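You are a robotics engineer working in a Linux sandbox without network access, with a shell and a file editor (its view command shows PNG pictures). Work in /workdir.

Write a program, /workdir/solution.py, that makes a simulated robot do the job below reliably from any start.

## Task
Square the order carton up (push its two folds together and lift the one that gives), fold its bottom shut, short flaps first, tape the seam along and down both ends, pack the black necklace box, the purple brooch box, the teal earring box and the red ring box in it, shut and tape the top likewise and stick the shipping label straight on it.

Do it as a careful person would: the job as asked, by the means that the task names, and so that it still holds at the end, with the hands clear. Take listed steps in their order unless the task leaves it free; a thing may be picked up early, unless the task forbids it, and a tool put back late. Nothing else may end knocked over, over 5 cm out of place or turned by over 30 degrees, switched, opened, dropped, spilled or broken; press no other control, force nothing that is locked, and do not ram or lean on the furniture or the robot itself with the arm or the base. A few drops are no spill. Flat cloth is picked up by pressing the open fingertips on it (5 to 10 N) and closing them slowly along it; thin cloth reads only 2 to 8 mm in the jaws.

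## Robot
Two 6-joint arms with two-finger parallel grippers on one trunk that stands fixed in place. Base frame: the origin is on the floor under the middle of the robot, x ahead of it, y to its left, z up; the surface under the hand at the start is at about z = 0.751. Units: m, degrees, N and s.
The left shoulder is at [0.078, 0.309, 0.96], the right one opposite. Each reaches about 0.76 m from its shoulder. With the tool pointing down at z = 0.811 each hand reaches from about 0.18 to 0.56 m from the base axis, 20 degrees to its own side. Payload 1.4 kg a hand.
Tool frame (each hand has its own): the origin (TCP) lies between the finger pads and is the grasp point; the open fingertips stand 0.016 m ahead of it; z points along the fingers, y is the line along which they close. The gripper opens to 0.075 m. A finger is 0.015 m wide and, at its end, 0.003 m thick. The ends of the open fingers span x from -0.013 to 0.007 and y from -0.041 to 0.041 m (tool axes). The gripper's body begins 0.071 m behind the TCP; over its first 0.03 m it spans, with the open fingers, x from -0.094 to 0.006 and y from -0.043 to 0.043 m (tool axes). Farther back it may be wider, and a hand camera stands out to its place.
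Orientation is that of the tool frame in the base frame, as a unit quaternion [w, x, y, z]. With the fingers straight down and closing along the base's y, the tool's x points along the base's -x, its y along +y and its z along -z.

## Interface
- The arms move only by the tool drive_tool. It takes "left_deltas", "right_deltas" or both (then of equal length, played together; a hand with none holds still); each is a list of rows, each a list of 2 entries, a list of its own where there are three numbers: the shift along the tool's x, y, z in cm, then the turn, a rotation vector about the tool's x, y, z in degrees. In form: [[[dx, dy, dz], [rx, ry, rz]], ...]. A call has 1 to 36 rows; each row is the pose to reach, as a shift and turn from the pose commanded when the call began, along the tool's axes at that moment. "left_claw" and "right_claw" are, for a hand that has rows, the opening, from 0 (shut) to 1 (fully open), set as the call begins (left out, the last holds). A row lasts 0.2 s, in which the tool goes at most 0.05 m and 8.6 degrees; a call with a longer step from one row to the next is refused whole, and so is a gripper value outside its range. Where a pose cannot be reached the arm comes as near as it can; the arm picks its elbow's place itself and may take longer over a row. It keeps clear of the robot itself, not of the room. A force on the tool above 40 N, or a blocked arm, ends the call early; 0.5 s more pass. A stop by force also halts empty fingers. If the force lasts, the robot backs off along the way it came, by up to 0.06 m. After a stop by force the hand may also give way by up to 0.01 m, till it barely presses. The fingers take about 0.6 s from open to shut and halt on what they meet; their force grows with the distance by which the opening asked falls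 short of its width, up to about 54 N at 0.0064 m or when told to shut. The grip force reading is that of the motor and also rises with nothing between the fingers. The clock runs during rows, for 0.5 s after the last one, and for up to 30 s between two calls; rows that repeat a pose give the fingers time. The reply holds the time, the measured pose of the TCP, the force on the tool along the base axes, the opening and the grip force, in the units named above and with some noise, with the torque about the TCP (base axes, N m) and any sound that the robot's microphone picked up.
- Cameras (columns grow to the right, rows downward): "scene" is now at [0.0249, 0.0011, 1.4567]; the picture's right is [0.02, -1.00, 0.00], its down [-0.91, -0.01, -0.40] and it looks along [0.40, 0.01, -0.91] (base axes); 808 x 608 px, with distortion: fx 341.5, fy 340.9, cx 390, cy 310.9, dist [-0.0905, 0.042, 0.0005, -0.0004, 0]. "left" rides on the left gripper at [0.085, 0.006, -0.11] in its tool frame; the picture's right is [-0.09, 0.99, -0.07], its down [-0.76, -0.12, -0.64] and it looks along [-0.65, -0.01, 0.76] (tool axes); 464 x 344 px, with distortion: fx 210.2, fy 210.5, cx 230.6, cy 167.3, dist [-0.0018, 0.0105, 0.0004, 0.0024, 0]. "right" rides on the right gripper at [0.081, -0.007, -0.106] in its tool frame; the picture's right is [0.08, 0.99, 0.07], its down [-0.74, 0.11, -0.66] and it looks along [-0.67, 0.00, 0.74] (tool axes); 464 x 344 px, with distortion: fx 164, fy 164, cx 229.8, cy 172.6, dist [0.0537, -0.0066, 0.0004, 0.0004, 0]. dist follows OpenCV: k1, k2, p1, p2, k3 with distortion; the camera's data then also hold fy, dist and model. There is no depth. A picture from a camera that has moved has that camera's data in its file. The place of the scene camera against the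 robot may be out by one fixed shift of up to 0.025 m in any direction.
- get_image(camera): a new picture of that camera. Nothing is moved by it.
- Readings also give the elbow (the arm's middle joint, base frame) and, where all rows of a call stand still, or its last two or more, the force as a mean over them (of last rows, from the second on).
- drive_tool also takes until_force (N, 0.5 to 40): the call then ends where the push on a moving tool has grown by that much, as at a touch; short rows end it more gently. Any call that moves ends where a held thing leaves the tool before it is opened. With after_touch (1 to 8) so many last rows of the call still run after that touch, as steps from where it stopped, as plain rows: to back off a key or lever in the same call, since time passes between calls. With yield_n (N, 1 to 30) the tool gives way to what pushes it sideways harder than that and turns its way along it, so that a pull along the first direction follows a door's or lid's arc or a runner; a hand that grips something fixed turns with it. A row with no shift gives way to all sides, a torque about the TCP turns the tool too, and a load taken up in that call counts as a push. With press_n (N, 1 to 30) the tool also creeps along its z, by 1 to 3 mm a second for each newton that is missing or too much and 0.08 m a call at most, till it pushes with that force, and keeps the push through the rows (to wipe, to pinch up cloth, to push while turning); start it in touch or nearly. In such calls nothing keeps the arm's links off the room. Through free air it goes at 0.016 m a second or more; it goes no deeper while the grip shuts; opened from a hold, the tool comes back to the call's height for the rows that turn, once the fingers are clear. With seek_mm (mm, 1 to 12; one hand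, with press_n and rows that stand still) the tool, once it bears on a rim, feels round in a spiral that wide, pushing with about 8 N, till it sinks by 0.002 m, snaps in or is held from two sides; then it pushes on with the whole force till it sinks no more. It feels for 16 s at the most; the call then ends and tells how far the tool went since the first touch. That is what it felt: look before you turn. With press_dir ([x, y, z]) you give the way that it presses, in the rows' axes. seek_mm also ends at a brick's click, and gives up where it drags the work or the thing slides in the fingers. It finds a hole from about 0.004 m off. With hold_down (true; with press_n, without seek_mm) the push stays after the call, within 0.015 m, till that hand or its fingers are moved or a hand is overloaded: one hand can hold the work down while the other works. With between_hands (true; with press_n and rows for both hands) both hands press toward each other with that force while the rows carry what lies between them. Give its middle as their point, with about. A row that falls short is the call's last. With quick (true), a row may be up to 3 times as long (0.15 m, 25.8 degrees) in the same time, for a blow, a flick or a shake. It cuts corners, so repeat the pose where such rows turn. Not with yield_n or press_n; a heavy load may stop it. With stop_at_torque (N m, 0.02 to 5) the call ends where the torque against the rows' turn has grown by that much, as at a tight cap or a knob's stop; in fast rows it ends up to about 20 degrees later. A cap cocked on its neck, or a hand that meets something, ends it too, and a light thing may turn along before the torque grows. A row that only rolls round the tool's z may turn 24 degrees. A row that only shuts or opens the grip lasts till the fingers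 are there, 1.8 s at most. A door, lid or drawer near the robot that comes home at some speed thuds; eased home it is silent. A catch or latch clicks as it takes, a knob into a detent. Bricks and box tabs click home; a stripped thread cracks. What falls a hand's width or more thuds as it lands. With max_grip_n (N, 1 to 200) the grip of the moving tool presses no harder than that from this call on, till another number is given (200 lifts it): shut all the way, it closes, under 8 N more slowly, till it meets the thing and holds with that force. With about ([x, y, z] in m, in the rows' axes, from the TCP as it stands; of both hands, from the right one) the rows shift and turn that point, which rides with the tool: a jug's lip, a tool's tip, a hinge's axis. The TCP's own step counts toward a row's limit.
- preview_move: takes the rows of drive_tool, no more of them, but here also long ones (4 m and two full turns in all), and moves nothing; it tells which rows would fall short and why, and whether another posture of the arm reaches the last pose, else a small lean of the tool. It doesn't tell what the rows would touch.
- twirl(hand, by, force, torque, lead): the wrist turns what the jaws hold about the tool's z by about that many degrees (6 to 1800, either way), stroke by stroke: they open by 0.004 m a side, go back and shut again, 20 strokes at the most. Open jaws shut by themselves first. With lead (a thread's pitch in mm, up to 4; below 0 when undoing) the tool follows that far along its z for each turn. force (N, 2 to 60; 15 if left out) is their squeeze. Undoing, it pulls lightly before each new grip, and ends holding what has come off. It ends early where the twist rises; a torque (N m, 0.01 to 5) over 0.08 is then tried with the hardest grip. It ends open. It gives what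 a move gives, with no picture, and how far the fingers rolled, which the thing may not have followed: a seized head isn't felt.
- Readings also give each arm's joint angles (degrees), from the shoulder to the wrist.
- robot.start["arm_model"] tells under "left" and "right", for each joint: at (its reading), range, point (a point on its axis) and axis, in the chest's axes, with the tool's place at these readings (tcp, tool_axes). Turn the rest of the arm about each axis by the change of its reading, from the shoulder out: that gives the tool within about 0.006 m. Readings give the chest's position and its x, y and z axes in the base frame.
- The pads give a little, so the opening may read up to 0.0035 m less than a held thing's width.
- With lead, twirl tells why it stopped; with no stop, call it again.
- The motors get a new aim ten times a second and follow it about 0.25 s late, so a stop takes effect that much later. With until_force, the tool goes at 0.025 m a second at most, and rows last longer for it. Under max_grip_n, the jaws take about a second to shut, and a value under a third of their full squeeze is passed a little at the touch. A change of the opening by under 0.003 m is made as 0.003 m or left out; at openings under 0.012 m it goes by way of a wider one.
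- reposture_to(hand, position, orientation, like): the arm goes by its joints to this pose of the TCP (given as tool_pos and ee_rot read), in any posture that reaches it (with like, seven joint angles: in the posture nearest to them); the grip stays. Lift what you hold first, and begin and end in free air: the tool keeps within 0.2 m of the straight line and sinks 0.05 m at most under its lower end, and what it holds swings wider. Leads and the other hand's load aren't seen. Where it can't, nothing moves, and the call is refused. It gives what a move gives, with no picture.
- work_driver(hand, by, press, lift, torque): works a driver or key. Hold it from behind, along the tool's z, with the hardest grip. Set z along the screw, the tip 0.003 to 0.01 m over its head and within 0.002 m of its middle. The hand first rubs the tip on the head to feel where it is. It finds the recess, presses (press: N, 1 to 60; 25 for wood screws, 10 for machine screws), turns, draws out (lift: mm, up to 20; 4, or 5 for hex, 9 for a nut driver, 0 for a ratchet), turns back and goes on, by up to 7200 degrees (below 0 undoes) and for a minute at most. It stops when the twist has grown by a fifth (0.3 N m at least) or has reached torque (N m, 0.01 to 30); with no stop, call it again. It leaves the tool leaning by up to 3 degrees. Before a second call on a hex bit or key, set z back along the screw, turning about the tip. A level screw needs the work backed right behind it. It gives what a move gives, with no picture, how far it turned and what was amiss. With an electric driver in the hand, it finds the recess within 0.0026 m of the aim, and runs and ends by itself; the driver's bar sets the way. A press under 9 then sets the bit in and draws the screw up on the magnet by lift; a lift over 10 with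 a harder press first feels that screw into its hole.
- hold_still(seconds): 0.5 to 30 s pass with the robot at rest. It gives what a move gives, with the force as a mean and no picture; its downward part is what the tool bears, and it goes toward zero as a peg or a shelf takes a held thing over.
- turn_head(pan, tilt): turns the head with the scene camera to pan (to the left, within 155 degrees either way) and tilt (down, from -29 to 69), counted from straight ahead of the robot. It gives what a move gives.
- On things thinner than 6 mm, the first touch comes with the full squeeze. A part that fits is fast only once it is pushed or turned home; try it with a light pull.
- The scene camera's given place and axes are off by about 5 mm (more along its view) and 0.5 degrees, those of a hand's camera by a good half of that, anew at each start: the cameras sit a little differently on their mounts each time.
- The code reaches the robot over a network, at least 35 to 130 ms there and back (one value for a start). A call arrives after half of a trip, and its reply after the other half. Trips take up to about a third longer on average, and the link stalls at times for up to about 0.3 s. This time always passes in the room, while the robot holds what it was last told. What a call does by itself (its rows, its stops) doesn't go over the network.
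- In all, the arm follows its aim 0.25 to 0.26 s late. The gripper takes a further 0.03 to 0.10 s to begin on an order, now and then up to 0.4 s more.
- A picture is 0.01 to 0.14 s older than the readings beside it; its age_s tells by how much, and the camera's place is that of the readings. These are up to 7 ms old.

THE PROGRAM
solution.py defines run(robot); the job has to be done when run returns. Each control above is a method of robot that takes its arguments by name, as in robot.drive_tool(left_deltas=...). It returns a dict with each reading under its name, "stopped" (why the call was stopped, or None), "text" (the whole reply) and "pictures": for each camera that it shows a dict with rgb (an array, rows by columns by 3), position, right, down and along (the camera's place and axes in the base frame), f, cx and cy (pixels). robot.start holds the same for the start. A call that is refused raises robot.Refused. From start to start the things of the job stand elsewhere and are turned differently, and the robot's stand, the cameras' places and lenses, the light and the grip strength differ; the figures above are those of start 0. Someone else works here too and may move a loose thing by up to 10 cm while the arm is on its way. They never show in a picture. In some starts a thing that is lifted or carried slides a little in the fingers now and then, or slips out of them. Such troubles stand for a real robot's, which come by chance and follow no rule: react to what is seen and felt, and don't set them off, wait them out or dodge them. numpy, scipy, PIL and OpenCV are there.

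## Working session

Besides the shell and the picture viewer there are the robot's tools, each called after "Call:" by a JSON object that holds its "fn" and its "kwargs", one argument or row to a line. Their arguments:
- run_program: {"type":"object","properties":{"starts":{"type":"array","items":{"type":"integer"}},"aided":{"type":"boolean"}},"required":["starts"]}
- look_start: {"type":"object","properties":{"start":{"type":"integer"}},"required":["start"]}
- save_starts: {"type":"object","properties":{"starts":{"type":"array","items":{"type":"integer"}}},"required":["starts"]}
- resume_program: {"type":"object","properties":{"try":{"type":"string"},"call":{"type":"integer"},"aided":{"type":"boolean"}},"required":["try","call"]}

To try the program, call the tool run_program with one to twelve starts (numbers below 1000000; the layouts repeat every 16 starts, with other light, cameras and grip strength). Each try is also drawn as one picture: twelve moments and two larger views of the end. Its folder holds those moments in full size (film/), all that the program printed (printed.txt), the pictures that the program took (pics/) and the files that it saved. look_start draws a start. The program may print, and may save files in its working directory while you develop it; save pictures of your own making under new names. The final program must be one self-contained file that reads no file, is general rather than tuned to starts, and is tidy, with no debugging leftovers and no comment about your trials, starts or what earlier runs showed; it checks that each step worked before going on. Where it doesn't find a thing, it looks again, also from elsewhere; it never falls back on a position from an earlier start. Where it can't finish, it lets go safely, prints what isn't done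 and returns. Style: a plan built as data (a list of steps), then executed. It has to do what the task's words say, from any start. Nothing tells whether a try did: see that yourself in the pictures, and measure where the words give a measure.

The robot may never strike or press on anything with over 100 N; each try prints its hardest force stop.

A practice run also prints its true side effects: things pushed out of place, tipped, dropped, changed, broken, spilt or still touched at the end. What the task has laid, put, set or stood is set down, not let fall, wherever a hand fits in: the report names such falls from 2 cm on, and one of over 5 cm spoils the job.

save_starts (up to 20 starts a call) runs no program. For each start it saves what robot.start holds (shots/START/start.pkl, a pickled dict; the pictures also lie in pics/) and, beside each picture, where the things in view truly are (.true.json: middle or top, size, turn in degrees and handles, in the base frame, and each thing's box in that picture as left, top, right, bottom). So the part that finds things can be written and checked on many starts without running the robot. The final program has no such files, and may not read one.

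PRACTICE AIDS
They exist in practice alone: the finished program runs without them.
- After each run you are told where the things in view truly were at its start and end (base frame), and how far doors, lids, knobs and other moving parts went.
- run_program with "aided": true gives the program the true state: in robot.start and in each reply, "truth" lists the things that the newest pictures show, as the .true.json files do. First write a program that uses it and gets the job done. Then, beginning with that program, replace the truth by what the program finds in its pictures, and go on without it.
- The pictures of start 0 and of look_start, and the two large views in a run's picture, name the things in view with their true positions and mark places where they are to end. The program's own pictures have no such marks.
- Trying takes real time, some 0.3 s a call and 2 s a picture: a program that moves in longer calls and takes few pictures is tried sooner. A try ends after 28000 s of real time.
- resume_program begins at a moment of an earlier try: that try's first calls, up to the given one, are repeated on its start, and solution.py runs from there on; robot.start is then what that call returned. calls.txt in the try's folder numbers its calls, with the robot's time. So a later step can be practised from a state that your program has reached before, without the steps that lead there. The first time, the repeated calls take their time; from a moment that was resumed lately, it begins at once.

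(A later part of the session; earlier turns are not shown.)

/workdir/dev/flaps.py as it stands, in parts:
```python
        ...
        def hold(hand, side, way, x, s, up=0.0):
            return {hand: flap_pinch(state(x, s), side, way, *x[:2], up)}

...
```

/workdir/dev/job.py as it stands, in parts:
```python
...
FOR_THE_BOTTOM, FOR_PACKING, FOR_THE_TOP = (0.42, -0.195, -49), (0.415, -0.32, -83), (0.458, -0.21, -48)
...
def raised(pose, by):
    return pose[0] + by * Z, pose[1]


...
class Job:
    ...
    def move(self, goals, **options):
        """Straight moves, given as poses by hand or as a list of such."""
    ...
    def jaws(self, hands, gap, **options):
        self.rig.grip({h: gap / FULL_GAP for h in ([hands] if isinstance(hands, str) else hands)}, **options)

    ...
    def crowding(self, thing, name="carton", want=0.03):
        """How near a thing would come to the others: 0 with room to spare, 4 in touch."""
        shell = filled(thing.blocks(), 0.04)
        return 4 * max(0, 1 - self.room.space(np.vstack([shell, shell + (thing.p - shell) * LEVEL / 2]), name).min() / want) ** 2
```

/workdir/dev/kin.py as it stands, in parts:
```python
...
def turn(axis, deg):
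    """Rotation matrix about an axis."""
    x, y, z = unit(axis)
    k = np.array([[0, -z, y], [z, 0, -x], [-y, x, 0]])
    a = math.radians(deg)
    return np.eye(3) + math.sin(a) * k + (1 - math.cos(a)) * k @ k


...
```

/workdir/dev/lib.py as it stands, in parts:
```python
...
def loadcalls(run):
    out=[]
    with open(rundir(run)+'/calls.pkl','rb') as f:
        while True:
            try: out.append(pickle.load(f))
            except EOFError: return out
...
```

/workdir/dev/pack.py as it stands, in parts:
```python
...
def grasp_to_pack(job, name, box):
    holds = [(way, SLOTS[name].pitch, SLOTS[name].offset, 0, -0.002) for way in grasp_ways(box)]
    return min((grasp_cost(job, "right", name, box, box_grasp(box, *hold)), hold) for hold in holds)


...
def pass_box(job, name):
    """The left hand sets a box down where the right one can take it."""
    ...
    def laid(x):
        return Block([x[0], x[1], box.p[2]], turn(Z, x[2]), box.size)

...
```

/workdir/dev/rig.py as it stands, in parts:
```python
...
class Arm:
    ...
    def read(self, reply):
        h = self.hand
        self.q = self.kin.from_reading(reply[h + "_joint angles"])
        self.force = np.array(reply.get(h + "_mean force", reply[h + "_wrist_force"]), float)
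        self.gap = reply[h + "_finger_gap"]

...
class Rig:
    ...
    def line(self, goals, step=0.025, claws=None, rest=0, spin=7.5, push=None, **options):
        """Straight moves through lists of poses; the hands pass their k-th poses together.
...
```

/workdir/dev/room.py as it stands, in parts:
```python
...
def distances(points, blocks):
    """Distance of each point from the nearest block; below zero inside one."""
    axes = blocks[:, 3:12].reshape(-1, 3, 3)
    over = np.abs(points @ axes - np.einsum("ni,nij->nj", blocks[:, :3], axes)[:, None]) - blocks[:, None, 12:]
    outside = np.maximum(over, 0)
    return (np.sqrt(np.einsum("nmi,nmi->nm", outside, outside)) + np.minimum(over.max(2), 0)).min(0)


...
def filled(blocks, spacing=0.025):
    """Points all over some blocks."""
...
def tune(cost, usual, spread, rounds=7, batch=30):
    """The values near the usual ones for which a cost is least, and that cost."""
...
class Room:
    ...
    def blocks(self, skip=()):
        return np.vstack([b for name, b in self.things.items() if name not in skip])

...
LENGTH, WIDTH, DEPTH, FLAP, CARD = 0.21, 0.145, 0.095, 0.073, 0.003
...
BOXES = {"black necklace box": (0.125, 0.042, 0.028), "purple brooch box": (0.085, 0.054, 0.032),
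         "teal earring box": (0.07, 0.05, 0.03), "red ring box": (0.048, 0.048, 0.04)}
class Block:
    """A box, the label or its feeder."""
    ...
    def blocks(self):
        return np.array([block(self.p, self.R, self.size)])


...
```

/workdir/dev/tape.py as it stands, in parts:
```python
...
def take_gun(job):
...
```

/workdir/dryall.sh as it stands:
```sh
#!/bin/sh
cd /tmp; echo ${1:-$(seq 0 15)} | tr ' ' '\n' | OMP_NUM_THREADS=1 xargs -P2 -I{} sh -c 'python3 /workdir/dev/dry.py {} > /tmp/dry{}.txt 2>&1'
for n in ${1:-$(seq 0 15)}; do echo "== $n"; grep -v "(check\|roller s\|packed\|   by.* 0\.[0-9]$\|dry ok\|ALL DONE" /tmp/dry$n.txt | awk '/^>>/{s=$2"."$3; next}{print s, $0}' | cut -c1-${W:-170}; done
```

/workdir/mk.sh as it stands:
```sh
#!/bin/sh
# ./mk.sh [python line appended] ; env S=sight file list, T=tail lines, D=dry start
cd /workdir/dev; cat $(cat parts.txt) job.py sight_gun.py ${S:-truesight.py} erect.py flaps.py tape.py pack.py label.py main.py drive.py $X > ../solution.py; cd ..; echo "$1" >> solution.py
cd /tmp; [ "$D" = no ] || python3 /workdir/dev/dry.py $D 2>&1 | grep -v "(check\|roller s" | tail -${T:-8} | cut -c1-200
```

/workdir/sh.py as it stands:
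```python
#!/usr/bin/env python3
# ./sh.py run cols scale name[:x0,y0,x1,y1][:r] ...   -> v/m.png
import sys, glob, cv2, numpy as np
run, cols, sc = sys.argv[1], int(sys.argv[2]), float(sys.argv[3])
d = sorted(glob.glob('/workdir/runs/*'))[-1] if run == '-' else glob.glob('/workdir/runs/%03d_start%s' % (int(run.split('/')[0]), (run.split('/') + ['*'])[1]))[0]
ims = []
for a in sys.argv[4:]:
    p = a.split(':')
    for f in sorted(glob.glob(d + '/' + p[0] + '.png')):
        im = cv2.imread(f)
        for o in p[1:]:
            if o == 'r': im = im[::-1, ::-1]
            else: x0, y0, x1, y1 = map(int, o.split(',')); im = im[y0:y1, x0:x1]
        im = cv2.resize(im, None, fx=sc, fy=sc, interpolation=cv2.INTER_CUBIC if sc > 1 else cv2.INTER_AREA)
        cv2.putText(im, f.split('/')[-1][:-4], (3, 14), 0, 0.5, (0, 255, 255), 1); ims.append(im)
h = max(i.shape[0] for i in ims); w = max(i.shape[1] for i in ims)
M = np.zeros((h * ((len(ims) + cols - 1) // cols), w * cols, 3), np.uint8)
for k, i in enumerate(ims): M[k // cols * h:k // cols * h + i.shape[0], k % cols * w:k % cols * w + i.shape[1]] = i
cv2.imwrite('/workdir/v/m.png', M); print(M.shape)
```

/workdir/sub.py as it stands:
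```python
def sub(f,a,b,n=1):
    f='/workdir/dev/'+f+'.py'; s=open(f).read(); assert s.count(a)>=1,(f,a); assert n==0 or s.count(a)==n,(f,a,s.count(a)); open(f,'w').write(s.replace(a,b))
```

```bash
cd /workdir && cat dev/pack.py dev/label.py
```

```text
# ---------------------------------------------------------------- packing

# Where a box is set down in the carton (along, across), at which end the hand's camera is, the hand's pitch and lean,
# the grip's offset from the box's middle, and how far the box is then slid across.
Slot = namedtuple("Slot", "along across end pitch lean offset slide")
SLOTS = {"black necklace box": Slot(-0.03, 0.01, -1, 16, 11, -0.007, -0.052),
         "purple brooch box": Slot(-0.048, 0.02, -1, 15, 17, -0.02, 0),
         "teal earring box": Slot(0.052, 0.015, 1, 17, 13, -0.014, 0.03),
         "red ring box": Slot(0.068, -0.014, 1, 7, -7, -0.003, 0)}
BOX_GRIP, BOX_ROOM = 18, 0.022


def box_grasp(box, way, pitch, offset, lean=0.0, deep=0.0):
    R = turn(Z, way) @ box.R
    return box.p + R @ [offset, 0, box.size[2] / 2 - deep], R @ turn(X, lean) @ turn(Y, -pitch) @ frame(-Z, x=X)


def grasp_ways(box):
    return range(0, 360, 90 if box.size[0] == box.size[1] else 180)


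def grasp_cost(job, hand, name, box, pose):
    room = job.room
    others, table = room.blocks([name, "table"]), np.array(room.things["table"])
    return sum(room.squeeze({hand: p}, min(FULL_GAP, box.size[1] + BOX_ROOM), others, 0.015, table) for p in (pose, raised(pose, 0.06)))


def grasp_to_pack(job, name, box):
    holds = [(way, SLOTS[name].pitch, SLOTS[name].offset, 0, -0.002) for way in grasp_ways(box)]
    return min((grasp_cost(job, "right", name, box, box_grasp(box, *hold)), hold) for hold in holds)


def grasp_to_pass(job, name, box):
    found = [(tune(lambda x: grasp_cost(job, "left", name, box, box_grasp(box, way, *x)),
                   [-10, 0, 0], [15, (box.size[0] - 0.04) / 6, 5], 4, 12), way) for way in grasp_ways(box)]
    return min((cost, (way, *x)) for (x, cost), way in found)


def check_held(job, hand, name):
    check(abs(job.arm[hand].gap + 0.001 - job.boxes[name].size[1]) < 0.005, f"the {name} is not between the fingers")


def pick_box(job, hand, name, choose):
    for _ in range(4):
        box = job.boxes[name]
        hold = choose(job, name, box)[1]
        job.go(hand, raised(box_grasp(box, *hold), 0.06), min(FULL_GAP, box.size[1] + BOX_ROOM))
        pose = box_grasp(see_box(job, name, hand), *hold)
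        if (np.array(apart(pose, box_grasp(box, *hold))) < [0.01, 8]).all():
            break
    else:
        raise Trouble(f"the {name} does not lie still")
    job.move({hand: [raised(pose, 0.035), pose]}, step=0.015)
    job.jaws(hand, 0, max_grip_n=BOX_GRIP)
    check_held(job, hand, name)
    job.room.carry(hand, name)
    job.move({hand: raised(pose, 0.05)}, step=0.015)
    return hold


def pass_box(job, name):
    """The left hand sets a box down where the right one can take it."""
    hold, box = pick_box(job, "left", name, grasp_to_pass), job.boxes[name]

    def laid(x):
        return Block([x[0], x[1], box.p[2]], turn(Z, x[2]), box.size)

    x, _ = tune(lambda x: (grasp_cost(job, "left", name, laid(x), box_grasp(laid(x), 0, *hold[1:3])) + grasp_to_pack(job, name, laid(x))[0]
                           + job.crowding(laid(x), name)), [0.39, job.carton.p[1] + 0.23, 130], [0.03, 0.035, 20], 6, 20)
    pose = box_grasp(laid(x), 0, *hold[1:3])
    job.go("left", raised(pose, 0.05))
    check_held(job, "left", name)
    job.move({"left": pose}, step=0.012)
    job.jaws("left", box.size[1] + 0.018, max_grip_n=200)
    job.room.drop("left")
    job.move({"left": raised(pose, 0.05)})
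    job.note(name, laid(x))
    job.park("left")
    see_box(job, name)


def pack_box(job, name):
    slot = SLOTS[name]
    if grasp_to_pack(job, name, see_box(job, name))[0] > 2:
        pass_box(job, name)
    c = see_carton(job)
    pick_box(job, "right", name, grasp_to_pack)
    _, width, height = job.boxes[name].size

    def inside(along, across, up, lean, behind):
        R = turn(X, lean)
        return (c.p + c.R @ ([along, across, up - DEPTH / 2 - 0.002] + R[:, 2] * behind),
                c.R @ R @ turn(Y, -slot.end * slot.pitch) @ frame(-Z, x=slot.end * X))

    def fingertip(across, up=0.0):
        return inside(slot.along - slot.end * 0.006, across, height - 0.004 + up, 3 + 280 * across, TIP[2])

    along, low = slot.along + slot.end * slot.offset, 0.013 + abs(math.sin(math.radians(slot.lean))) * width / 2 + height / 2
    way_in = [inside(*key, height / 2 + 0.002) for key in (
        (along - 0.1 * slot.along, 0, 0.19 + height / 2, 8), (along, slot.across / 2, low + 0.07, (slot.lean + 8) / 2),
        (along, slot.across, low + 0.025, slot.lean), (along, slot.across, low, slot.lean))]
    job.go("right", way_in[0])
    check_held(job, "right", name)
    job.move({"right": way_in[1:]}, step=0.012)
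    job.jaws("right", width + 0.011, max_grip_n=200)
    job.room.drop("right")
    job.move({"right": way_in[2]}, step=0.012)
    if slot.slide:
        side = np.sign(slot.slide)
        first, last = slot.across - side * (width / 2 + 0.011), slot.across + slot.slide - side * (width / 2 + 0.004)
        job.move({"right": fingertip(slot.across, 0.026)}, step=0.01)
        job.jaws("right", 0)
        job.move({"right": [fingertip(first, 0.026), fingertip(first)]}, step=0.01)
        if side > 0:
            job.move({"right": [fingertip(last), fingertip(last - 0.006, 0.025)]}, step=0.01)
        else:
            for k in (0.35, 0.7, 1):
                spread = inside(slot.along + 0.006, first + k * (0.016 - first), height - 0.004, 13 - 5 * k, TIP[2])
                job.move({"right": spread}, step=0.004, claws={"right": 0.95 * k})
            job.jaws("right", 0.03)
    job.move({"right": way_in[1::-1]}, step=0.02)
    check(is_packed(job, name), f"the {name} is not in the carton")
    job.park("right")


# ---------------------------------------------------------------- the label

LABEL_BITE = 0.014


def pinch_label(point, way, askew, pitch, gap=0.0):
    """The left hand's pose with its lower fingertip at a point."""
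    R = leaning(turn(Z, askew) @ way, pitch) @ turn(Z, -90)
    return point - R @ (TIP + gap / 2 * Y), R


def take_label(job):
    """Pinch the label where it stands out from the feeder. Returns the angle between it and the fingers."""
    room, label = job.room, see_label(job)
    way = label.R[:, 0] * np.sign(label.R[0, 0])
    grip, blocks = label.p - (LABEL[0] / 2 - LABEL_BITE) * way, room.blocks(["label", "feeder"])
    x, _ = tune(lambda x: sum(room.squeeze({"left": pinch_label(grip - back * way, way, *x)}, 0.03, blocks) for back in (0, 0.04)),
                [0, 80], [8, 5], 4, 15)
    job.go("left", pinch_label(grip - 0.045 * way, way, *x), 0.03)
    check(np.linalg.norm(see_label(job).p - label.p) < 0.006, "the label has been moved")
    job.move({"left": pinch_label(grip, way, *x)}, step=0.01)
    job.rig.settle("left")
    job.jaws("left", 0, rows=4, max_grip_n=200)
    del room.things["label"]
    job.move({"left": pinch_label(grip + 0.05 * Z, way, *x)}, step=0.006)
    job.move({"left": pinch_label(grip + 0.11 * Z, way, x[0], 77)}, step=0.015)
    return x[0]


def stick_label(job):
    """The left hand lays the label on the lid, far edge first; the right pins it while the left peels off, and presses it on."""
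    room, c = job.room, see_carton(job)
    u, v = c.R[:, 0], c.R[:, 1]
    spot, free = c.lid - 0.025 * v, LABEL[0] - LABEL_BITE
    askew, amiss = take_label(job), NONE

    def lay(slope, pitch, shift=NONE, gap=0.0):
        tip = spot + LABEL[0] / 2 * u - turn(v, slope) @ u * free
        return pinch_label(tip + shift - amiss, u, askew, pitch, gap)

    def press(x, along, across=0.0, up=0.0):
        return touch(spot + along * u + across * v + up * Z, -Z, leaning(turn(Z, x[0]) @ X, x[1]) @ turn(Z, x[2]))

    for _ in range(3):
        job.move({"left": lay(28, 77, 0.02 * Z)})
        p, R = job.arm["left"].pose
        far_edge, yaw = see_held_label(job, p + R @ TIP, u)
        error, twist = (far_edge - spot - LABEL[0] / 2 * u) * LEVEL, yaw - bearing(u)
        if np.linalg.norm(error) < 0.004 and abs(twist) < 1.5:
            break
        askew, amiss = askew - twist, amiss + error - free * math.radians(twist) * v
    blocks = room.blocks(["carton"])
    x, _ = tune(lambda x: room.squeeze({"left": lay(3, 66), "right": press(x, 0.025)}, 0, blocks), [20, 10, 0], [30, 15, 40], 4, 15)
    job.move({"left": [lay(28, 77), lay(20, 74), lay(12, 70), lay(7, 67), lay(4, 66)]}, step=0.005)
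    job.go("right", press(x, 0.025, 0, 0.04), 0)
    job.move({"right": press(x, 0.025)}, step=0.012)
    job.bear(right=-6 * Z)
    job.move({"left": lay(3, 66, gap=0.014)}, claws={"left": 0.016 / FULL_GAP}, rest=2)
    job.move({"left": lay(3, 66, -0.04 * u, 0.016)}, step=0.004)
    job.move({"left": lay(3, 66, 0.03 * Z - 0.07 * u, 0.016)})
    job.park("left")
    job.bear(right=NONE)
    job.move({"right": press(x, 0.025, 0, 0.008)})
    dabs = [(along, across, up) for along in np.linspace(0.047, -0.047, 6) for across in (-0.018, 0.018) for up in (0.008, 0, 0, 0, 0, 0.008)]
    job.move({"right": [press(x, *dab) for dab in dabs]}, push={"right": [NONE, NONE, -7 * Z, -7 * Z, NONE, NONE] * (len(dabs) // 6)})
    job.move({"right": press(x, *dabs[-1][:2], 0.05)})
    job.park()
```

```bash
cd /workdir && cat > /tmp/e.py <<'EOF'
from sub import sub
sub('pack', '''def pass_box(job, name):
    """The left hand sets a box down where the right one can take it."""''', '''def move_box(job, name, usual, handy):
    """The left hand sets a box down near a place (x, y, yaw); if handy, so that the right hand can take it."""''')
sub('pack', '''*hold[1:3])) + grasp_to_pack(job, name, laid(x))[0]
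                           + job.crowding(laid(x), name)), [0.39, job.carton.p[1] + 0.23, 130], [0.03, 0.035, 20], 6, 20)''', '''*hold[1:3])) + 3 * job.crowding(laid(x), name)
                           + (handy and grasp_to_pack(job, name, laid(x))[0])), usual, [0.03, 0.035, 20], 6, 20)''')
sub('pack', '''        pass_box(job, name)''', '''        move_box(job, name, [0.39, job.carton.p[1] + 0.23, 130], handy=True)''')
sub('pack', '''def pack_box(job, name):''', '''def make_room(job):
    """Put aside the boxes that lie where the carton is to be squared up."""
    needed = Block([*FOR_SQUARING[:2], job.room.level], turn(Z, FOR_SQUARING[2]), [LENGTH, WIDTH, DEPTH]).blocks()
    for name in BOXES:
        if distances(filled(job.boxes[name].blocks()), needed).min() < 0.02:
            move_box(job, name, [0.37, 0.2, 180], handy=False)


def pack_box(job, name):''')
sub('job', '''FOR_THE_BOTTOM, FOR_PACKING, FOR_THE_TOP = (0.42, -0.195, -49), (0.415, -0.32, -83), (0.458, -0.21, -48)''', '''FOR_SQUARING, FOR_THE_BOTTOM = (0.395, -0.165, -96), (0.42, -0.195, -49)
FOR_PACKING, FOR_THE_TOP = (0.415, -0.32, -83), (0.458, -0.21, -48)''')
sub('erect', '''tune(awkward, [0.4, -0.18, -90], [0.015, 0.03, 10], 8, 24)''', '''tune(awkward, FOR_SQUARING, [0.015, 0.025, 8], 6, 20)''')
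sub('main', '''("find the things", [look_around]),''', '''("find the things", [look_around, make_room]),''')
sub('drive', '''return job, (1, 0)''', '''return job, (0, 1)''')
EOF
PYTHONPATH=. python3 /tmp/e.py; ./mk.sh "UNTIL=(3,2)" >/dev/null; V=1 ./dryall.sh "2 5 10 14" | grep "==\|tune square\|tune stand\|WATCH\|Error\|TROU\| by \|^0.1" | cut -c1-170
```

```text
== 2
0.1   tune grasp_to_pass [-10 0 0] 0.0 
0.1   tune grasp_to_pass [28 -0.024 15] 54.3 0:lm-14 1:lm-14
0.1   tune move_box [0.37 0.2 180] 0.0 
0.1   tune grasp_to_pass [22 -0.007 18] 7.7 0:lm0 1:lm0
0.1   tune grasp_to_pass [-18 0.001 -1] 0.0 
0.1   tune move_box [0.363 0.285 181] 0.0 
2.0   tune stand_carton_up [62 23 8 -0.064 0.379 -0.187 -67] 0.0 
2.1   tune square_carton [0.396 -0.144 -99] 0.4 
2.1   tune square_carton [36 27 8 -4 11 -4 0.006 0.001 0.362 -0.104 -133] 0.4 
== 5
0.1   tune grasp_to_pass [-10 0.021 21] 160.0 0:lm-39 1:lm-39
0.1   tune grasp_to_pass [-10 0 0] 0.0 
0.1   tune move_box [0.394 0.215 182] 0.0 
0.1   tune grasp_to_pass [20 -0.012 15] 38.4 0:lm-8 1:lm-8
0.1   tune grasp_to_pass [-30 0.001 3] 0.0 
0.1   tune move_box [0.364 0.074 172] 0.2 
1.0    WATCH r>gun3@1468
2.0   tune stand_carton_up [61 22 4 -0.06 0.429 -0.174 -64] 0.0 
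2.1   tune square_carton [0.392 -0.146 -99] 0.4 
2.1   tune square_carton [51 31 4 -2 -0.505 3 0.001 -0.004 0.427 -0.102 -131] 0.1 
== 10
0.1   tune grasp_to_pass [-8 0.001 -0.728] 0.0 
0.1   tune grasp_to_pass [-10 0 0] 0.0 
0.1   tune move_box [0.375 0.212 179] 0.0 
2.0   tune stand_carton_up [61 21 8 -0.062 0.402 -0.188 -61] 0.0 
2.1   tune square_carton [0.381 -0.149 -99] 0.4 
2.1   tune square_carton [66 50 -0.876 -5 1 1 0.004 -0.004 0.423 -0.173 -156] 0.0 
== 14
2.0   tune stand_carton_up [64 25 9 -0.07 0.462 -0.176 -64] 0.0 
2.1   tune square_carton [0.407 -0.138 -97] 0.4 
2.1   tune square_carton [51 38 9 -11 -5 13 0.012 -0.011 0.461 -0.112 -133] 0.1 
```

```bash
cd /workdir && D=0 T=6 ./mk.sh "UNTIL=(99,0)"
```

```text
   WATCH r>back-3@1918
>> 9 7 check_shut
>> 10 0 stick_label
>> 11 0 straighten_gun
ALL DONE
dry ok: 400 calls, 642 s
```

Call:
{"fn": "run_program", "kwargs": {
  "starts": [0,5],
  "aided": true
}}

```text
start 0: the program ran to its end; ended at 270 s after 157 calls; force stops 0; side effects: none; picture: runs/064_start0/film.png
truly, at the start (base frame, m): black necklace box middle [0.35, 0.165, 0.765], turned 89.0 degrees; order carton inside top [0.371, -0.175, 0.827], turned -122.0 degrees; purple brooch box middle [0.334, 0.034, 0.767], turned 172.0 degrees; teal earring box middle [0.469, 0.064, 0.766], turned -102.0 degrees; red ring box middle [0.47, 0.169, 0.771], turned -96.0 degrees; shipping label middle [0.589, 0.061, 0.826], turned -97.0 degrees; order carton front bottom flap middle [0.335, -0.153, 0.753], turned to 0.0 degrees (shut 90.0, open 0.0); order carton back bottom flap middle [0.259, -0.276, 0.761], turned to 0.0 degrees (shut 90.0, open 0.0); order carton left bottom flap middle [0.355, -0.127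, 0.759], turned to 0.0 degrees (shut 90.0, open 0.0); order carton back wall middle [0.331, -0.321, 0.761], turned to 178.0 degrees (shut 90.0, open 0.0); order carton left wall middle [0.424, -0.169, 0.759], turned to 2.0 degrees (shut 90.0, open 0.0); order carton front top flap middle [0.479, -0.241, 0.753], turned to 0.0 degrees (shut 90.0, open 0.0); order carton left top flap middle [0.493, -0.212, 0.759], turned to 0.0 degrees (shut 90.0, open 0.0); order carton back top flap middle [0.403, -0.365, 0.761], turned to 0.0 degrees (shut 90.0, open 0.0); red tape gun middle [0.433, -0.507, 0.78], turned 7.0 degrees; order slip middle [0.59, 0.346, 0.752], turned -51.0 degrees
truly, at the end (base frame, m): teal earring box middle [0.469, 0.064, 0.766], turned -102.0 degrees; red ring box middle [0.47, 0.169, 0.771], turned -96.0 degrees; shipping label middle [0.589, 0.061, 0.826], turned -97.0 degrees
truly, parts that move: order carton front bottom flap turns from 90 (shut) to 0 (open) degrees: 0 at the start, -1.5 to 90.3 on the way, 53.3 at the end; order carton back bottom flap turns from 90 (shut) to 0 (open) degrees: 0 at the start, -8.2 to 90.3 on the way, 53.3 at the end; order carton left bottom flap turns from 90 (shut) to 0 (open) degrees: 0 at the start, -0.3 to 162.6 on the way, 89.1 at the end; order carton back wall turns from 90 (shut) to 0 (open) degrees: 178 at the start, 45 to 178 on the way, 92.7 at the end; order carton left wall turns from 90 (shut) to 0 (open) degrees: 2 at the start, 2 to 135 on the way, 87.3 at the end; order carton front top flap turns from 90 (shut) to 0 (open) degrees: 0 at the start, -0.8 to 2.1 on the way, 1.4 at the end; order carton left top flap turns from 90 (shut) to 0 (open) degrees: 0 at the start, -0.1 to 0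 on the way, -0.1 at the end; order carton back top flap turns from 90 (shut) to 0 (open) degrees: 0 at the start, -0.4 to 1.3 on the way, 0.3 at the end
TROUBLE take_gun the tape gun's handle is not between the fingers

start 5: the program ran to its end; ended at 261 s after 159 calls; force stops 0; side effects: none; picture: runs/064_start5/film.png
truly, at the start (base frame, m): order carton middle [0.475, -0.264, 0.758], turned -75.0 degrees; black necklace box middle [0.454, 0.093, 0.771], turned 178.0 degrees; order carton inside top [0.435, -0.275, 0.832], turned -75.0 degrees; purple brooch box middle [0.391, -0.053, 0.773], turned -123.0 degrees; teal earring box middle [0.516, -0.046, 0.772], turned -81.0 degrees; red ring box middle [0.558, 0.049, 0.777], turned -83.0 degrees; shipping label middle [0.644, -0.043, 0.832], turned -112.0 degrees; order carton left bottom flap middle [0.389, -0.253, 0.764], turned to 0.0 degrees (shut 90.0, open 0.0); order carton front bottom flap middle [0.394, -0.286, 0.758], turned to 0.0 degrees (shut 90.0, open 0.0); order carton left wall middle [0.467, -0.232, 0.764], turned to 2.0 degrees (shut 90.0, open 0.0); order carton back bottom flap middle [0.432, -0.426, 0.767], turned to 0.0 degrees (shut 90.0, open 0.0); order carton left top flap middle [0.545, -0.211, 0.764], turned to 0.0 degrees (shut 90.0, open 0.0); order carton front top flap middle [0.557, -0.242, 0.758], turned to 0.0 degrees (shut 90.0, open 0.0); order carton back wall middle [0.513, -0.404, 0.767], turned to 178.0 degrees (shut 90.0, open 0.0); order carton back top flap middle [0.594, -0.382, 0.767], turned to 0.0 degrees (shut 90.0, open 0.0); flower brooch middle [0.652, 0.35, 0.761], turned 176.0 degrees
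truly, at the end (base frame, m): order carton middle [0.363, -0.267, 0.877], turned -56.0 degrees; black necklace box middle [0.454, 0.093, 0.771], turned 178.0 degrees; teal earring box middle [0.368, 0.117, 0.772], turned -89.0 degrees; red ring box middle [0.558, 0.049, 0.777], turned -83.0 degrees; shipping label middle [0.644, -0.043, 0.832], turned -112.0 degrees
truly, parts that move: order carton left bottom flap turns from 90 (shut) to 0 (open) degrees: 0 at the start, 0 to 165.1 on the way, 89.5 at the end; order carton front bottom flap turns from 90 (shut) to 0 (open) degrees: 0 at the start, -1.5 to 90.3 on the way, 53.3 at the end; order carton left wall turns from 90 (shut) to 0 (open) degrees: 2 at the start, 2 to 135 on the way, 87.3 at the end; order carton back bottom flap turns from 90 (shut) to 0 (open) degrees: 0 at the start, -7.3 to 90.3 on the way, 53.2 at the end; order carton left top flap turns from 90 (shut) to 0 (open) degrees: 0 at the start, -0.1 to 0 on the way, -0.1 at the end; order carton front top flap turns from 90 (shut) to 0 (open) degrees: 0 at the start, -1.2 to 2.1 on the way, 0 at the end; order carton back wall turns from 90 (shut) to 0 (open) degrees: 178 at the start, 45 to 178 on the way, 92.7 at the end; order carton back top flap turns from 90 (shut) to 0 (open) degrees: 0 at the start, 0 to 3.6 on the way, 1.5 at the end
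TROUBLE take_gun the tape gun's handle is not between the fingers
```

```bash
cd /workdir && cat dev/tape.py dev/sight_gun.py; ./lg 64/0 "3 4" 8; ./lg 64/5 "3 4" 6; grep CHECK runs/064_start*/log.txt | grep long
```

```text
# ---------------------------------------------------------------- taping

GUN_GRASP = np.array([-0.078, -0.025, -0.008]), turn(Y, -25) @ frame(-Z, x=X)
GUN_WEIGHT, HOLD_DOWN = 4.0, 20.0

# The roller's way: along the seam from its middle, height over the lid, the gun's tilt,
# the push along and up, and the length of a row. Each part ends with a stretch on which tape is laid.
UP_THE_FIRST_END = [(-0.14, -0.042, 85, 0, 0, 0.015), (-0.121, -0.042, 85, 0, 0, 0.01), (-0.121, -0.042, 85, 2.5, 0, 0.001),
                    (-0.121, -0.044, 85, 5, 0, 0.001), (-0.121, -0.034, 85, 5, 0.5, 0.002), (-0.121, -0.008, 85, 4.7, 0.5, 0.004)]
TO_THE_MIDDLE = [(-0.121, -0.005, 85, 0.5, 0.5, 0.001), (-0.122, 0.014, 85, 0, 0.8, 0.005), (-0.102, 0.014, 85, 0.4, 0, 0.005),
                 (-0.099, 0.011, 85, 0.4, -4.8, 0.001), (-0.008, 0.011, 80, 0.4, -5.2, 0.007)]
ALONG_THE_REST = [(0.099, 0.011, 42, 0.3, -5, 0.01)]
DOWN_THE_OTHER_END = [(0.102, 0.011, 41, 0.3, -0.5, 0.002), (0.126, 0.014, 36, 0.5, 0, 0.006), (0.126, -0.008, 33, 0, -0.5, 0.006),
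                      (0.121, -0.01, 33, -5, -0.3, 0.0015), (0.122, -0.044, 33, -5.2, -0.4, 0.004)]
CUT = [(0.122 + max(0, tilt - 48) / 2000, -0.044, tilt, -5, 0, 0.005) for tilt in (44, 49, 53, 57)]


def take_gun(job):
    room, arm = job.room, job.arm["right"]
    for _ in range(4):
        gun = job.gun
        poses = [(gun.at(GUN_GRASP[0]), turn(Z, askew) @ gun.R @ GUN_GRASP[1]) for askew in range(38)]
        pose = max(poses, key=lambda p: min(3, arm.margin(p), arm.margin(raised(p, 0.07))))
        job.go("right", raised(pose, 0.07), 0.06)
        if np.linalg.norm(see_gun(job).at(GUN_GRASP[0]) - pose[0]) < 0.005:
            break
    job.move({"right": pose}, step=0.015)
    job.jaws("right", 0, rows=4, max_grip_n=200)
    check(0.018 < arm.gap < 0.028, "the tape gun's handle is not between the fingers")
    arm.weight, arm.weight_at = GUN_WEIGHT, GUN_GRASP[1].T @ ([-0.005, -0.012, 0] - GUN_GRASP[0])
    room.carry("right", "gun")
    job.move({"right": raised(pose, 0.1)}, step=0.015)


def tape_seam(job):
    """Roll the tape up one end, along the seam and down the other end, and cut it there."""
    room, c, left, right = job.room, job.carton, job.arm["left"], job.arm["right"]
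    way, across, lid = -c.R[:, 0], c.R[:, 1], c.lid

    def roller(s, z, tilt, *_):
        nose = turn(across, tilt) @ -way
        R = np.c_[nose, cross(nose, across), -across] @ job.held.R.T
        return lid + s * way + z * Z - R @ job.held.at(Gun.ROLLER), R

    def roll(row):
        job.move({"right": roller(*row)}, step=row[5], spin=4, push={"right": (1 + 0.2 * job.tries) * (row[3] * way + row[4] * Z)})
        p, R = right.pose; d = p + R @ right.at - lid; a = (R @ job.held.R)[:, 0]
        log('   roller s %.0f c %.0f z %.0f tilt %.0f' % (1000 * d @ way, 1000 * d @ across, 1000 * d[2], math.degrees(math.atan2(-a[2], -a @ way))), 'F', np.round([right.felt @ way, right.felt @ across, right.felt[2]], 1))

    def lay(rows):
        right.at = see_held_gun(job).at(Gun.ROLLER)
        for row in rows:
            roll(row)
        check(job.heard("rip"), "no tape runs off the gun")

    def beside(x):
        return touch(lid + 0.056 * across + x[2] * way, -Z, turn(Z, x[0]) @ leaning(-across, x[1]) @ turn(Z, x[3]))

    see_held_gun(job)
    swept = [room.balls("right", right.ahead(right.joints(roller(*row)), NONE)) for row in (*ALONG_THE_REST, *DOWN_THE_OTHER_END[1:3], CUT[2])]
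    blocks = np.vstack([room.blocks(["carton"]), block(lid + 0.15 * Z, c.R, [0.7, 0.05, 0.3])])

    def hindrance(x):
        cost = room.squeeze({"left": beside(x)}, 0, blocks, snug=c.blocks())
        if cost > 8:
            return cost + 8
        arm = link_balls(left.kin, left.ahead(left.joints(beside(x)), -14 * Z))
        return cost + 4 * max(0, 1 - min(room.between(arm, balls) for balls in swept) / 0.02) ** 2

    x, _ = tune(hindrance, [45, 70, 0.03, 0], [12, 6, 0.004, 15], 5, 15)
    job.go("right", roller(-0.15, -0.042, 85))
    job.bear(left=-HOLD_DOWN * Z)
    lay(UP_THE_FIRST_END)
    lay(TO_THE_MIDDLE)
    job.bear(left=NONE, right=-6 * Z)
    job.move({"left": [raised(left.aim, 0.015), raised(beside(x), 0.015), beside(x)]}, step=0.015, claws={"left": 0})
    job.bear(left=-7 * Z)
    lay(ALONG_THE_REST)
    job.bear(left=2 * way - HOLD_DOWN * Z)
    lay(DOWN_THE_OTHER_END)
    for row in CUT:
        roll(row)
        if job.heard("snap"):
            break
    roll((0.15, -0.04, row[2], 0, 0, 0.008))
    job.bear(left=NONE)
    job.move({"left": [raised(backed(left.aim, 0.005), 0.02), raised(backed(left.aim, 0.04), 0.04)]})
    roll((0.16, 0.05, row[2], 0, 0, 0.025))
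    right.at = TIP


def put_gun_back(job):
    room, arm, home = job.room, job.arm["right"], job.gun_home
    held = see_held_gun(job)
    poses = [(home.p - R @ held.p, R) for R in (turn(Z, askew) @ home.R @ held.R.T for askew in range(42))]
    pose = max(poses, key=lambda p: min(3, arm.margin(p), arm.margin(raised(p, 0.07))))
    job.go("right", raised(pose, 0.07))
    job.move({"right": raised(pose, 0.004)}, step=0.015)
    arm.weight = 0.0
    job.move({"right": pose}, rest=1)
    job.jaws("right", 0.045)
    room.drop("right")
    job.move({"right": raised(pose, 0.07)})
    job.gun = Gun(pose[0] + pose[1] @ held.p, pose[1] @ held.R)
    see_gun(job)
    job.park()


def straighten_gun(job):
    """Where the wrist could only set the gun down askew, push its handle back."""
    home, spot = job.gun_home, np.array([-0.17, -0.037, -0.012])
    for _ in range(3):
        gun = see_gun(job)
        if bearing(home.R.T @ gun.R[:, 0]) < 15:
            return
        start, end = (touch(g.at(spot - off * Y), g.R[:, 1], leaning(home.R[:, 0], 10)) for g, off in ((gun, 0.015), (home, 0.005)))
        job.go("right", raised(start, 0.06), 0)
        job.move({"right": [start, end, raised(blend(end, start, 0.1), 0.005), raised(end, 0.06)]}, step=0.012)
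        job.park()
    raise Trouble("the tape gun lies askew")


def circle(radius, z, n=90):
    """Points round the z axis; given several radii, rows of points along spokes."""
    a = np.linspace(0, 2 * math.pi, n, endpoint=False)
    x, y = np.multiply.outer(np.cos(a), radius), np.multiply.outer(np.sin(a), radius)
    return np.stack([x, y, np.full(x.shape, z)], -1)


def redness(view):
    return colour_planes(view) @ np.float32([0, 1, -0.6])


def hub_contrast(view, red, gun):
    """How much redder the picture is on the gun's hub than round it."""
    spokes = view.project(gun.at(circle(np.array([0.032, 0.039]), Gun.HUB[2], 40)))
    spokes = spokes[view.inside(spokes).all(1)]
    return np.mean(sample(red, spokes) @ [1, -1]) if len(spokes) > 8 else 0.0


def fit_hub(view, model, x, spread):
    """Move a model gun onto the dark groove round its hub. Returns it and how far the groove is from round."""
    red = cv2.GaussianBlur(view.rgb[..., 0].astype(np.float32), (0, 0), 0.7)
    for reach in (0.004, 0.003):
        spokes = view.project(model(x).at(circle(Gun.GROOVE + np.linspace(-reach, reach, 61), Gun.HUB[2], 180)))
        spokes = spokes[view.inside(spokes, 4).all(1)]
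        if len(spokes) < 30:
            return model(x), 1.0
        light = sample(red, spokes)
        dark = np.maximum(1e-3, (0.6 * np.minimum(light[:, 0], light[:, -1]) + 0.4 * light.min(1))[:, None] - light)
        rays = view.rays((spokes * dark[..., None]).sum(1) / dark.sum(1)[:, None])

        def misses(x):
            gun = model(x)
            eye, d = (view.p - gun.at(Gun.HUB)) @ gun.R, rays @ gun.R
            return np.linalg.norm(eye - d * (eye[2] / d[:, 2:]), axis=1) - Gun.GROOVE

        x = least_squares(lambda y: np.r_[misses(y) / 0.0001, 0.3 * y / spread], x, x_scale=spread, loss="soft_l1").x
    return model(x), np.median(np.abs(misses(x)))


def see_held_gun(job):
    """The gun's place in the right hand's axes."""
    view = job.rig.look("right")
    (p, R), red = view.tool, redness(view)

    def model(x):
        S = R @ GUN_GRASP[1].T
        return Gun(p + S @ (x[:3] - GUN_GRASP[0]), S @ turn(Y, x[3]))

    guesses = [np.array([a, 0, c, 0]) / 1000 for a in range(-18, 19, 2) for c in range(-39, 28, 3)]
    gun, miss = fit_hub(view, model, max(guesses, key=lambda x: hub_contrast(view, red, model(x))), np.array([0.01, 0.004, 0.015, 6]))
    log('  held', np.round(1000 * ((gun.p - p) @ R @ GUN_GRASP[1].T + GUN_GRASP[0]), 1), rotvec(GUN_GRASP[1] @ R.T @ gun.R), '%.3f mm' % (1000 * miss), '%.2f' % hub_contrast(view, red, gun))
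    check(miss < 0.0003 and hub_contrast(view, red, gun) > 0.2, "the tape gun is not in the hand")
    job.held = Gun((gun.p - p) @ R, R.T @ gun.R)
    return job.held
>> 3 4 take_gun
#143 t=247 r[393 -528 839] e[0 0 0] f[0 0 1] g59.8
PIC 144r
#145 t=249 r[392 -528 769] e[-1 1 -1] f[-1 0 1] g59.8
#146 t=250 r[396 -533 772] e[3 -4 3] f[0 1 -1] g52.8 gun[0.43,-0.493,0.783] y14 t5
TROUBLE take_gun the tape gun's handle is not between the fingers [1847, 146] check(0.018 < arm.gap < 0.028, "the tape gun's handle is not between the fingers")
PIC 147s
>> end
>> 3 4 take_gun
#145 t=237 r[472 -617 843] e[-2 0 -2] f[0 0 0] g60.5
PIC 146r
#147 t=239 r[472 -618 775] e[-2 0 -1] f[0 0 0] g60.5
#148 t=241 r[476 -622 777] e[1 -5 2] f[0 1 -1] g53.3 gun[0.512,-0.585,0.788] y15 t3
TROUBLE take_gun the tape gun's handle is not between the fingers [1847, 146] check(0.018 < arm.gap < 0.028, "the tape gun's handle is not between the fingers")
runs/064_start0/log.txt:CHECKPOINT fold_long_flaps 1.7 s 142
runs/064_start5/log.txt:CHECKPOINT fold_long_flaps 1.7 s 144
```

```bash
cd /workdir && ./sh.py 64/0 2 2 '144r' '147s:380,150,808,500'; grep -h "gun" dev/exp3[3-9].py dev/exp4*.py | grep "GUN_GRASP\|local\|askew" | head -8
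```

```text
(700, 1856, 3)
    job.room.things['gun'] = Gun(p - S @ GUN_GRASP[0], S).blocks(); job.room.carry('right', 'gun')
```

View /workdir/v/m.png

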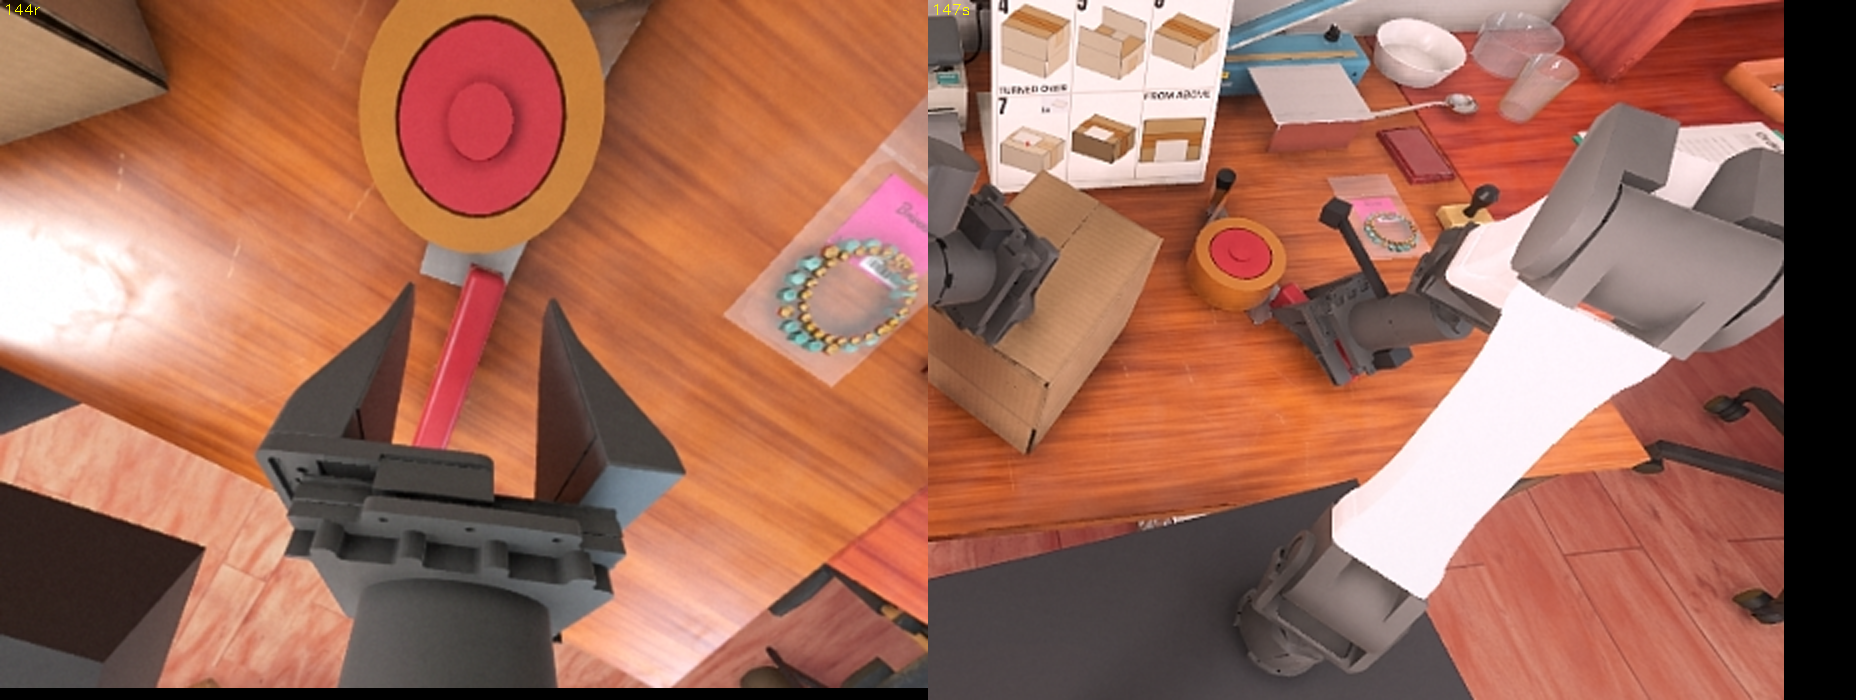

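```bash
cd /workdir && ./lg 64/0 "end" 6; python3 - <<'EOF'
exec(open('/workdir/dev/lib.py').read())
for c in loadcalls((64,0)):
    if c['n'] in (145,146,148,149): print(c['n'], {k:v for k,v in c['call'].items() if 'deltas' not in k}, c['reply']['clock'], c['reply']['right_finger_gap'], c['reply']['right_grasp_force'], c['reply']['right_joint angles'], c['reply']['right_torque'])
EOF
grep -h -A5 askew runs/02[4-8]*/log.txt | head -20 | cut -c1-170; ./sh.py 64/0 1 7 '147s:540,250,680,360'
```

```text
>> end
#148 t=252 r[396 -533 772] e[3 -4 3] f[0 1 -1] g52.8
#149 t=253 r[395 -531 771] e[2 -2 1] f[-1 0 0] g67.8 gun[0.433,-0.496,0.78] y14 t0
#150 t=254 r[388 -523 819] e[-1 1 -1] f[0 0 0] g67.8 gun[0.432,-0.496,0.78] y13 t0
#151 t=255 l[381 -155 943] e[5 -7 11] f[-1 1 -1] g40.1 fbf=81 kbf=80
#152 t=256 l[382 -156 947] e[6 -8 14] f[-1 1 -2] g55.2 fbf=76 kbf=74
145 {} 248.8 0.0598 0.0 [-47.8, 37.6, 0.0, 116.6, 17.0, 67.3, 115.1] [0.04, 0.12, 0.05]
146 {'max_grip_n': 200, 'right_claw': 0.0} 250.4 0.0528 54.1 [-48.1, 37.6, 0.0, 116.3, 16.1, 66.5, 116.1] [-0.04, 0.21, 0.04]
148 {} 251.6 0.0528 53.6 [-48.1, 37.6, 0.0, 116.3, 16.1, 66.5, 116.1] [0.0, 0.24, -0.02]
149 {'max_grip_n': 200, 'right_claw': 0.904} 252.6 0.0678 0.0 [-48.0, 37.6, 0.0, 116.6, 16.1, 66.6, 116.1] [0.03, -0.05, -0.05]
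askew 6
#108 t=140 r[522 -491 833] e[0 0 -1] f[-1 0 0] g60.0  C[0.645,-0.35,0.853] y95 t87 fbf=0 ftf=1.1 gun[0.552,-0.458,0.774] y28 t0 ltf=1.3 lw=87 rtf=1.3
#109 t=142 r[522 -492 765] e[0 -1 2] f[0 0 0] g60.0  gun[0.552,-0.458,0.774] y29 t1
#110 t=143 r[522 -494 766] e[0 -3 2] f[0 0 0] g22.0  gun[0.553,-0.453,0.774] y33 t0
PIC 111r 
#112 t=145 r[522 -494 882] e[0 -3 -1] f[0 0 0] g22.0  gun[0.552,-0.453,0.891] y33 t0
--
askew 6
#113 t=146 r[522 -489 833] e[0 2 0] f[-1 0 1] g60.5  gun[0.552,-0.458,0.774] y28 t0
#114 t=147 r[521 -491 766] e[-1 0 2] f[0 0 0] g60.2  gun[0.552,-0.458,0.775] y29 t1
#115 t=149 r[523 -493 767] e[1 -3 3] f[0 0 0] g21.7  gun[0.55,-0.455,0.775] y33 t1
#116 t=151 r[522 -494 881] e[0 -3 -2] f[-1 0 0] g21.7  gun[0.548,-0.455,0.891] y33 t1
PIC 117s 
--
askew 6
#115 t=147 r[521 -490 832] e[-1 1 -1] f[-1 0 1] g60.5  gun[0.552,-0.458,0.774] y28 t0
#116 t=148 r[520 -492 765] e[-2 -1 2] f[1 0 0] g60.2  gun[0.552,-0.458,0.775] y29 t1 rtf=1
#117 t=150 r[521 -493 765] e[-1 -3 2] f[1 0 -1] g22.0  gun[0.552,-0.453,0.774] y33 t0
#118 t=152 r[522 -493 882] e[0 -2 -2] f[-1 0 0] g22.0  gun[0.552,-0.452,0.891] y33 t0
#119 t=154 l[367 -145 993] e[1 0 -4] f[-1 1 1] g64.0  C[0.346,-0.28,0.865] y-47 t90
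(770, 980, 3)
```

View /workdir/v/m.png

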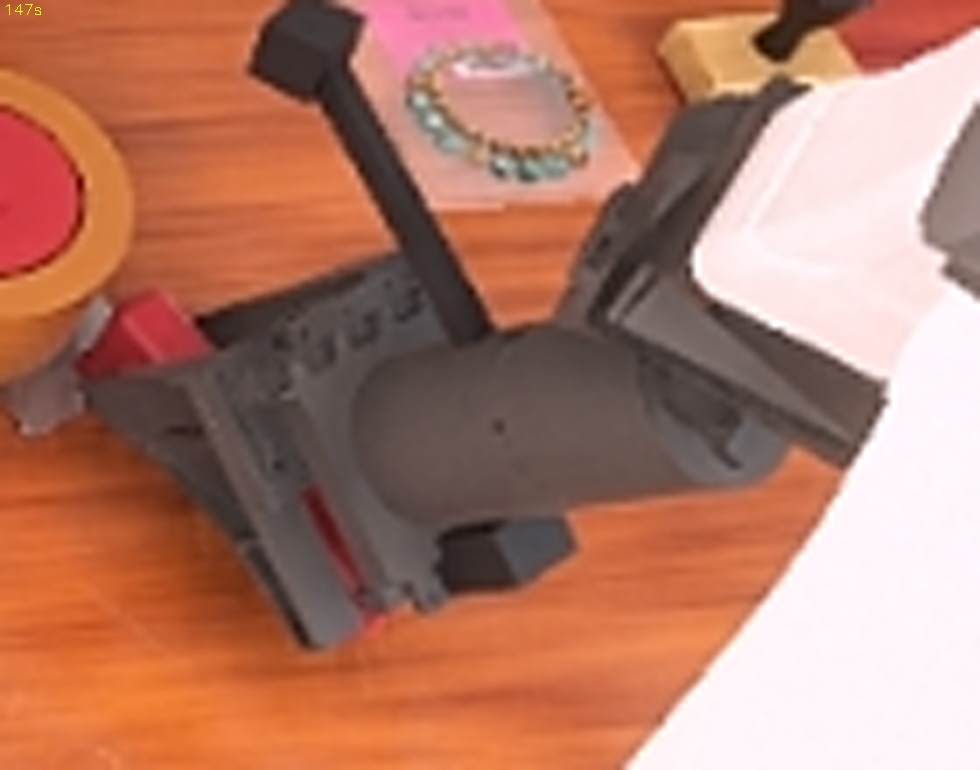

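```bash
cd /workdir && cat > /tmp/e.py <<'EOF'
from sub import sub
sub('tape', '''def take_gun(job):
''', '''def take_gun(job):
    """The wrist may only get askew to the handle, so a pinch with the fingertips first turns the gun into line."""
''')
sub('tape', '''    job.move({"right": pose}, step=0.015)
    job.jaws("right", 0, rows=4, max_grip_n=200)
''', '''    job.move({"right": raised(pose, 0.02)}, step=0.015)
    job.jaws("right", 0.016, max_grip_n=200)
    job.jaws("right", 0.036)
    job.move({"right": pose}, step=0.01)
    job.jaws("right", 0, rows=4)
''')
EOF
PYTHONPATH=. python3 /tmp/e.py; D=no ./mk.sh "RESUME=((64,0),142)"
```

```text
(no output)
```

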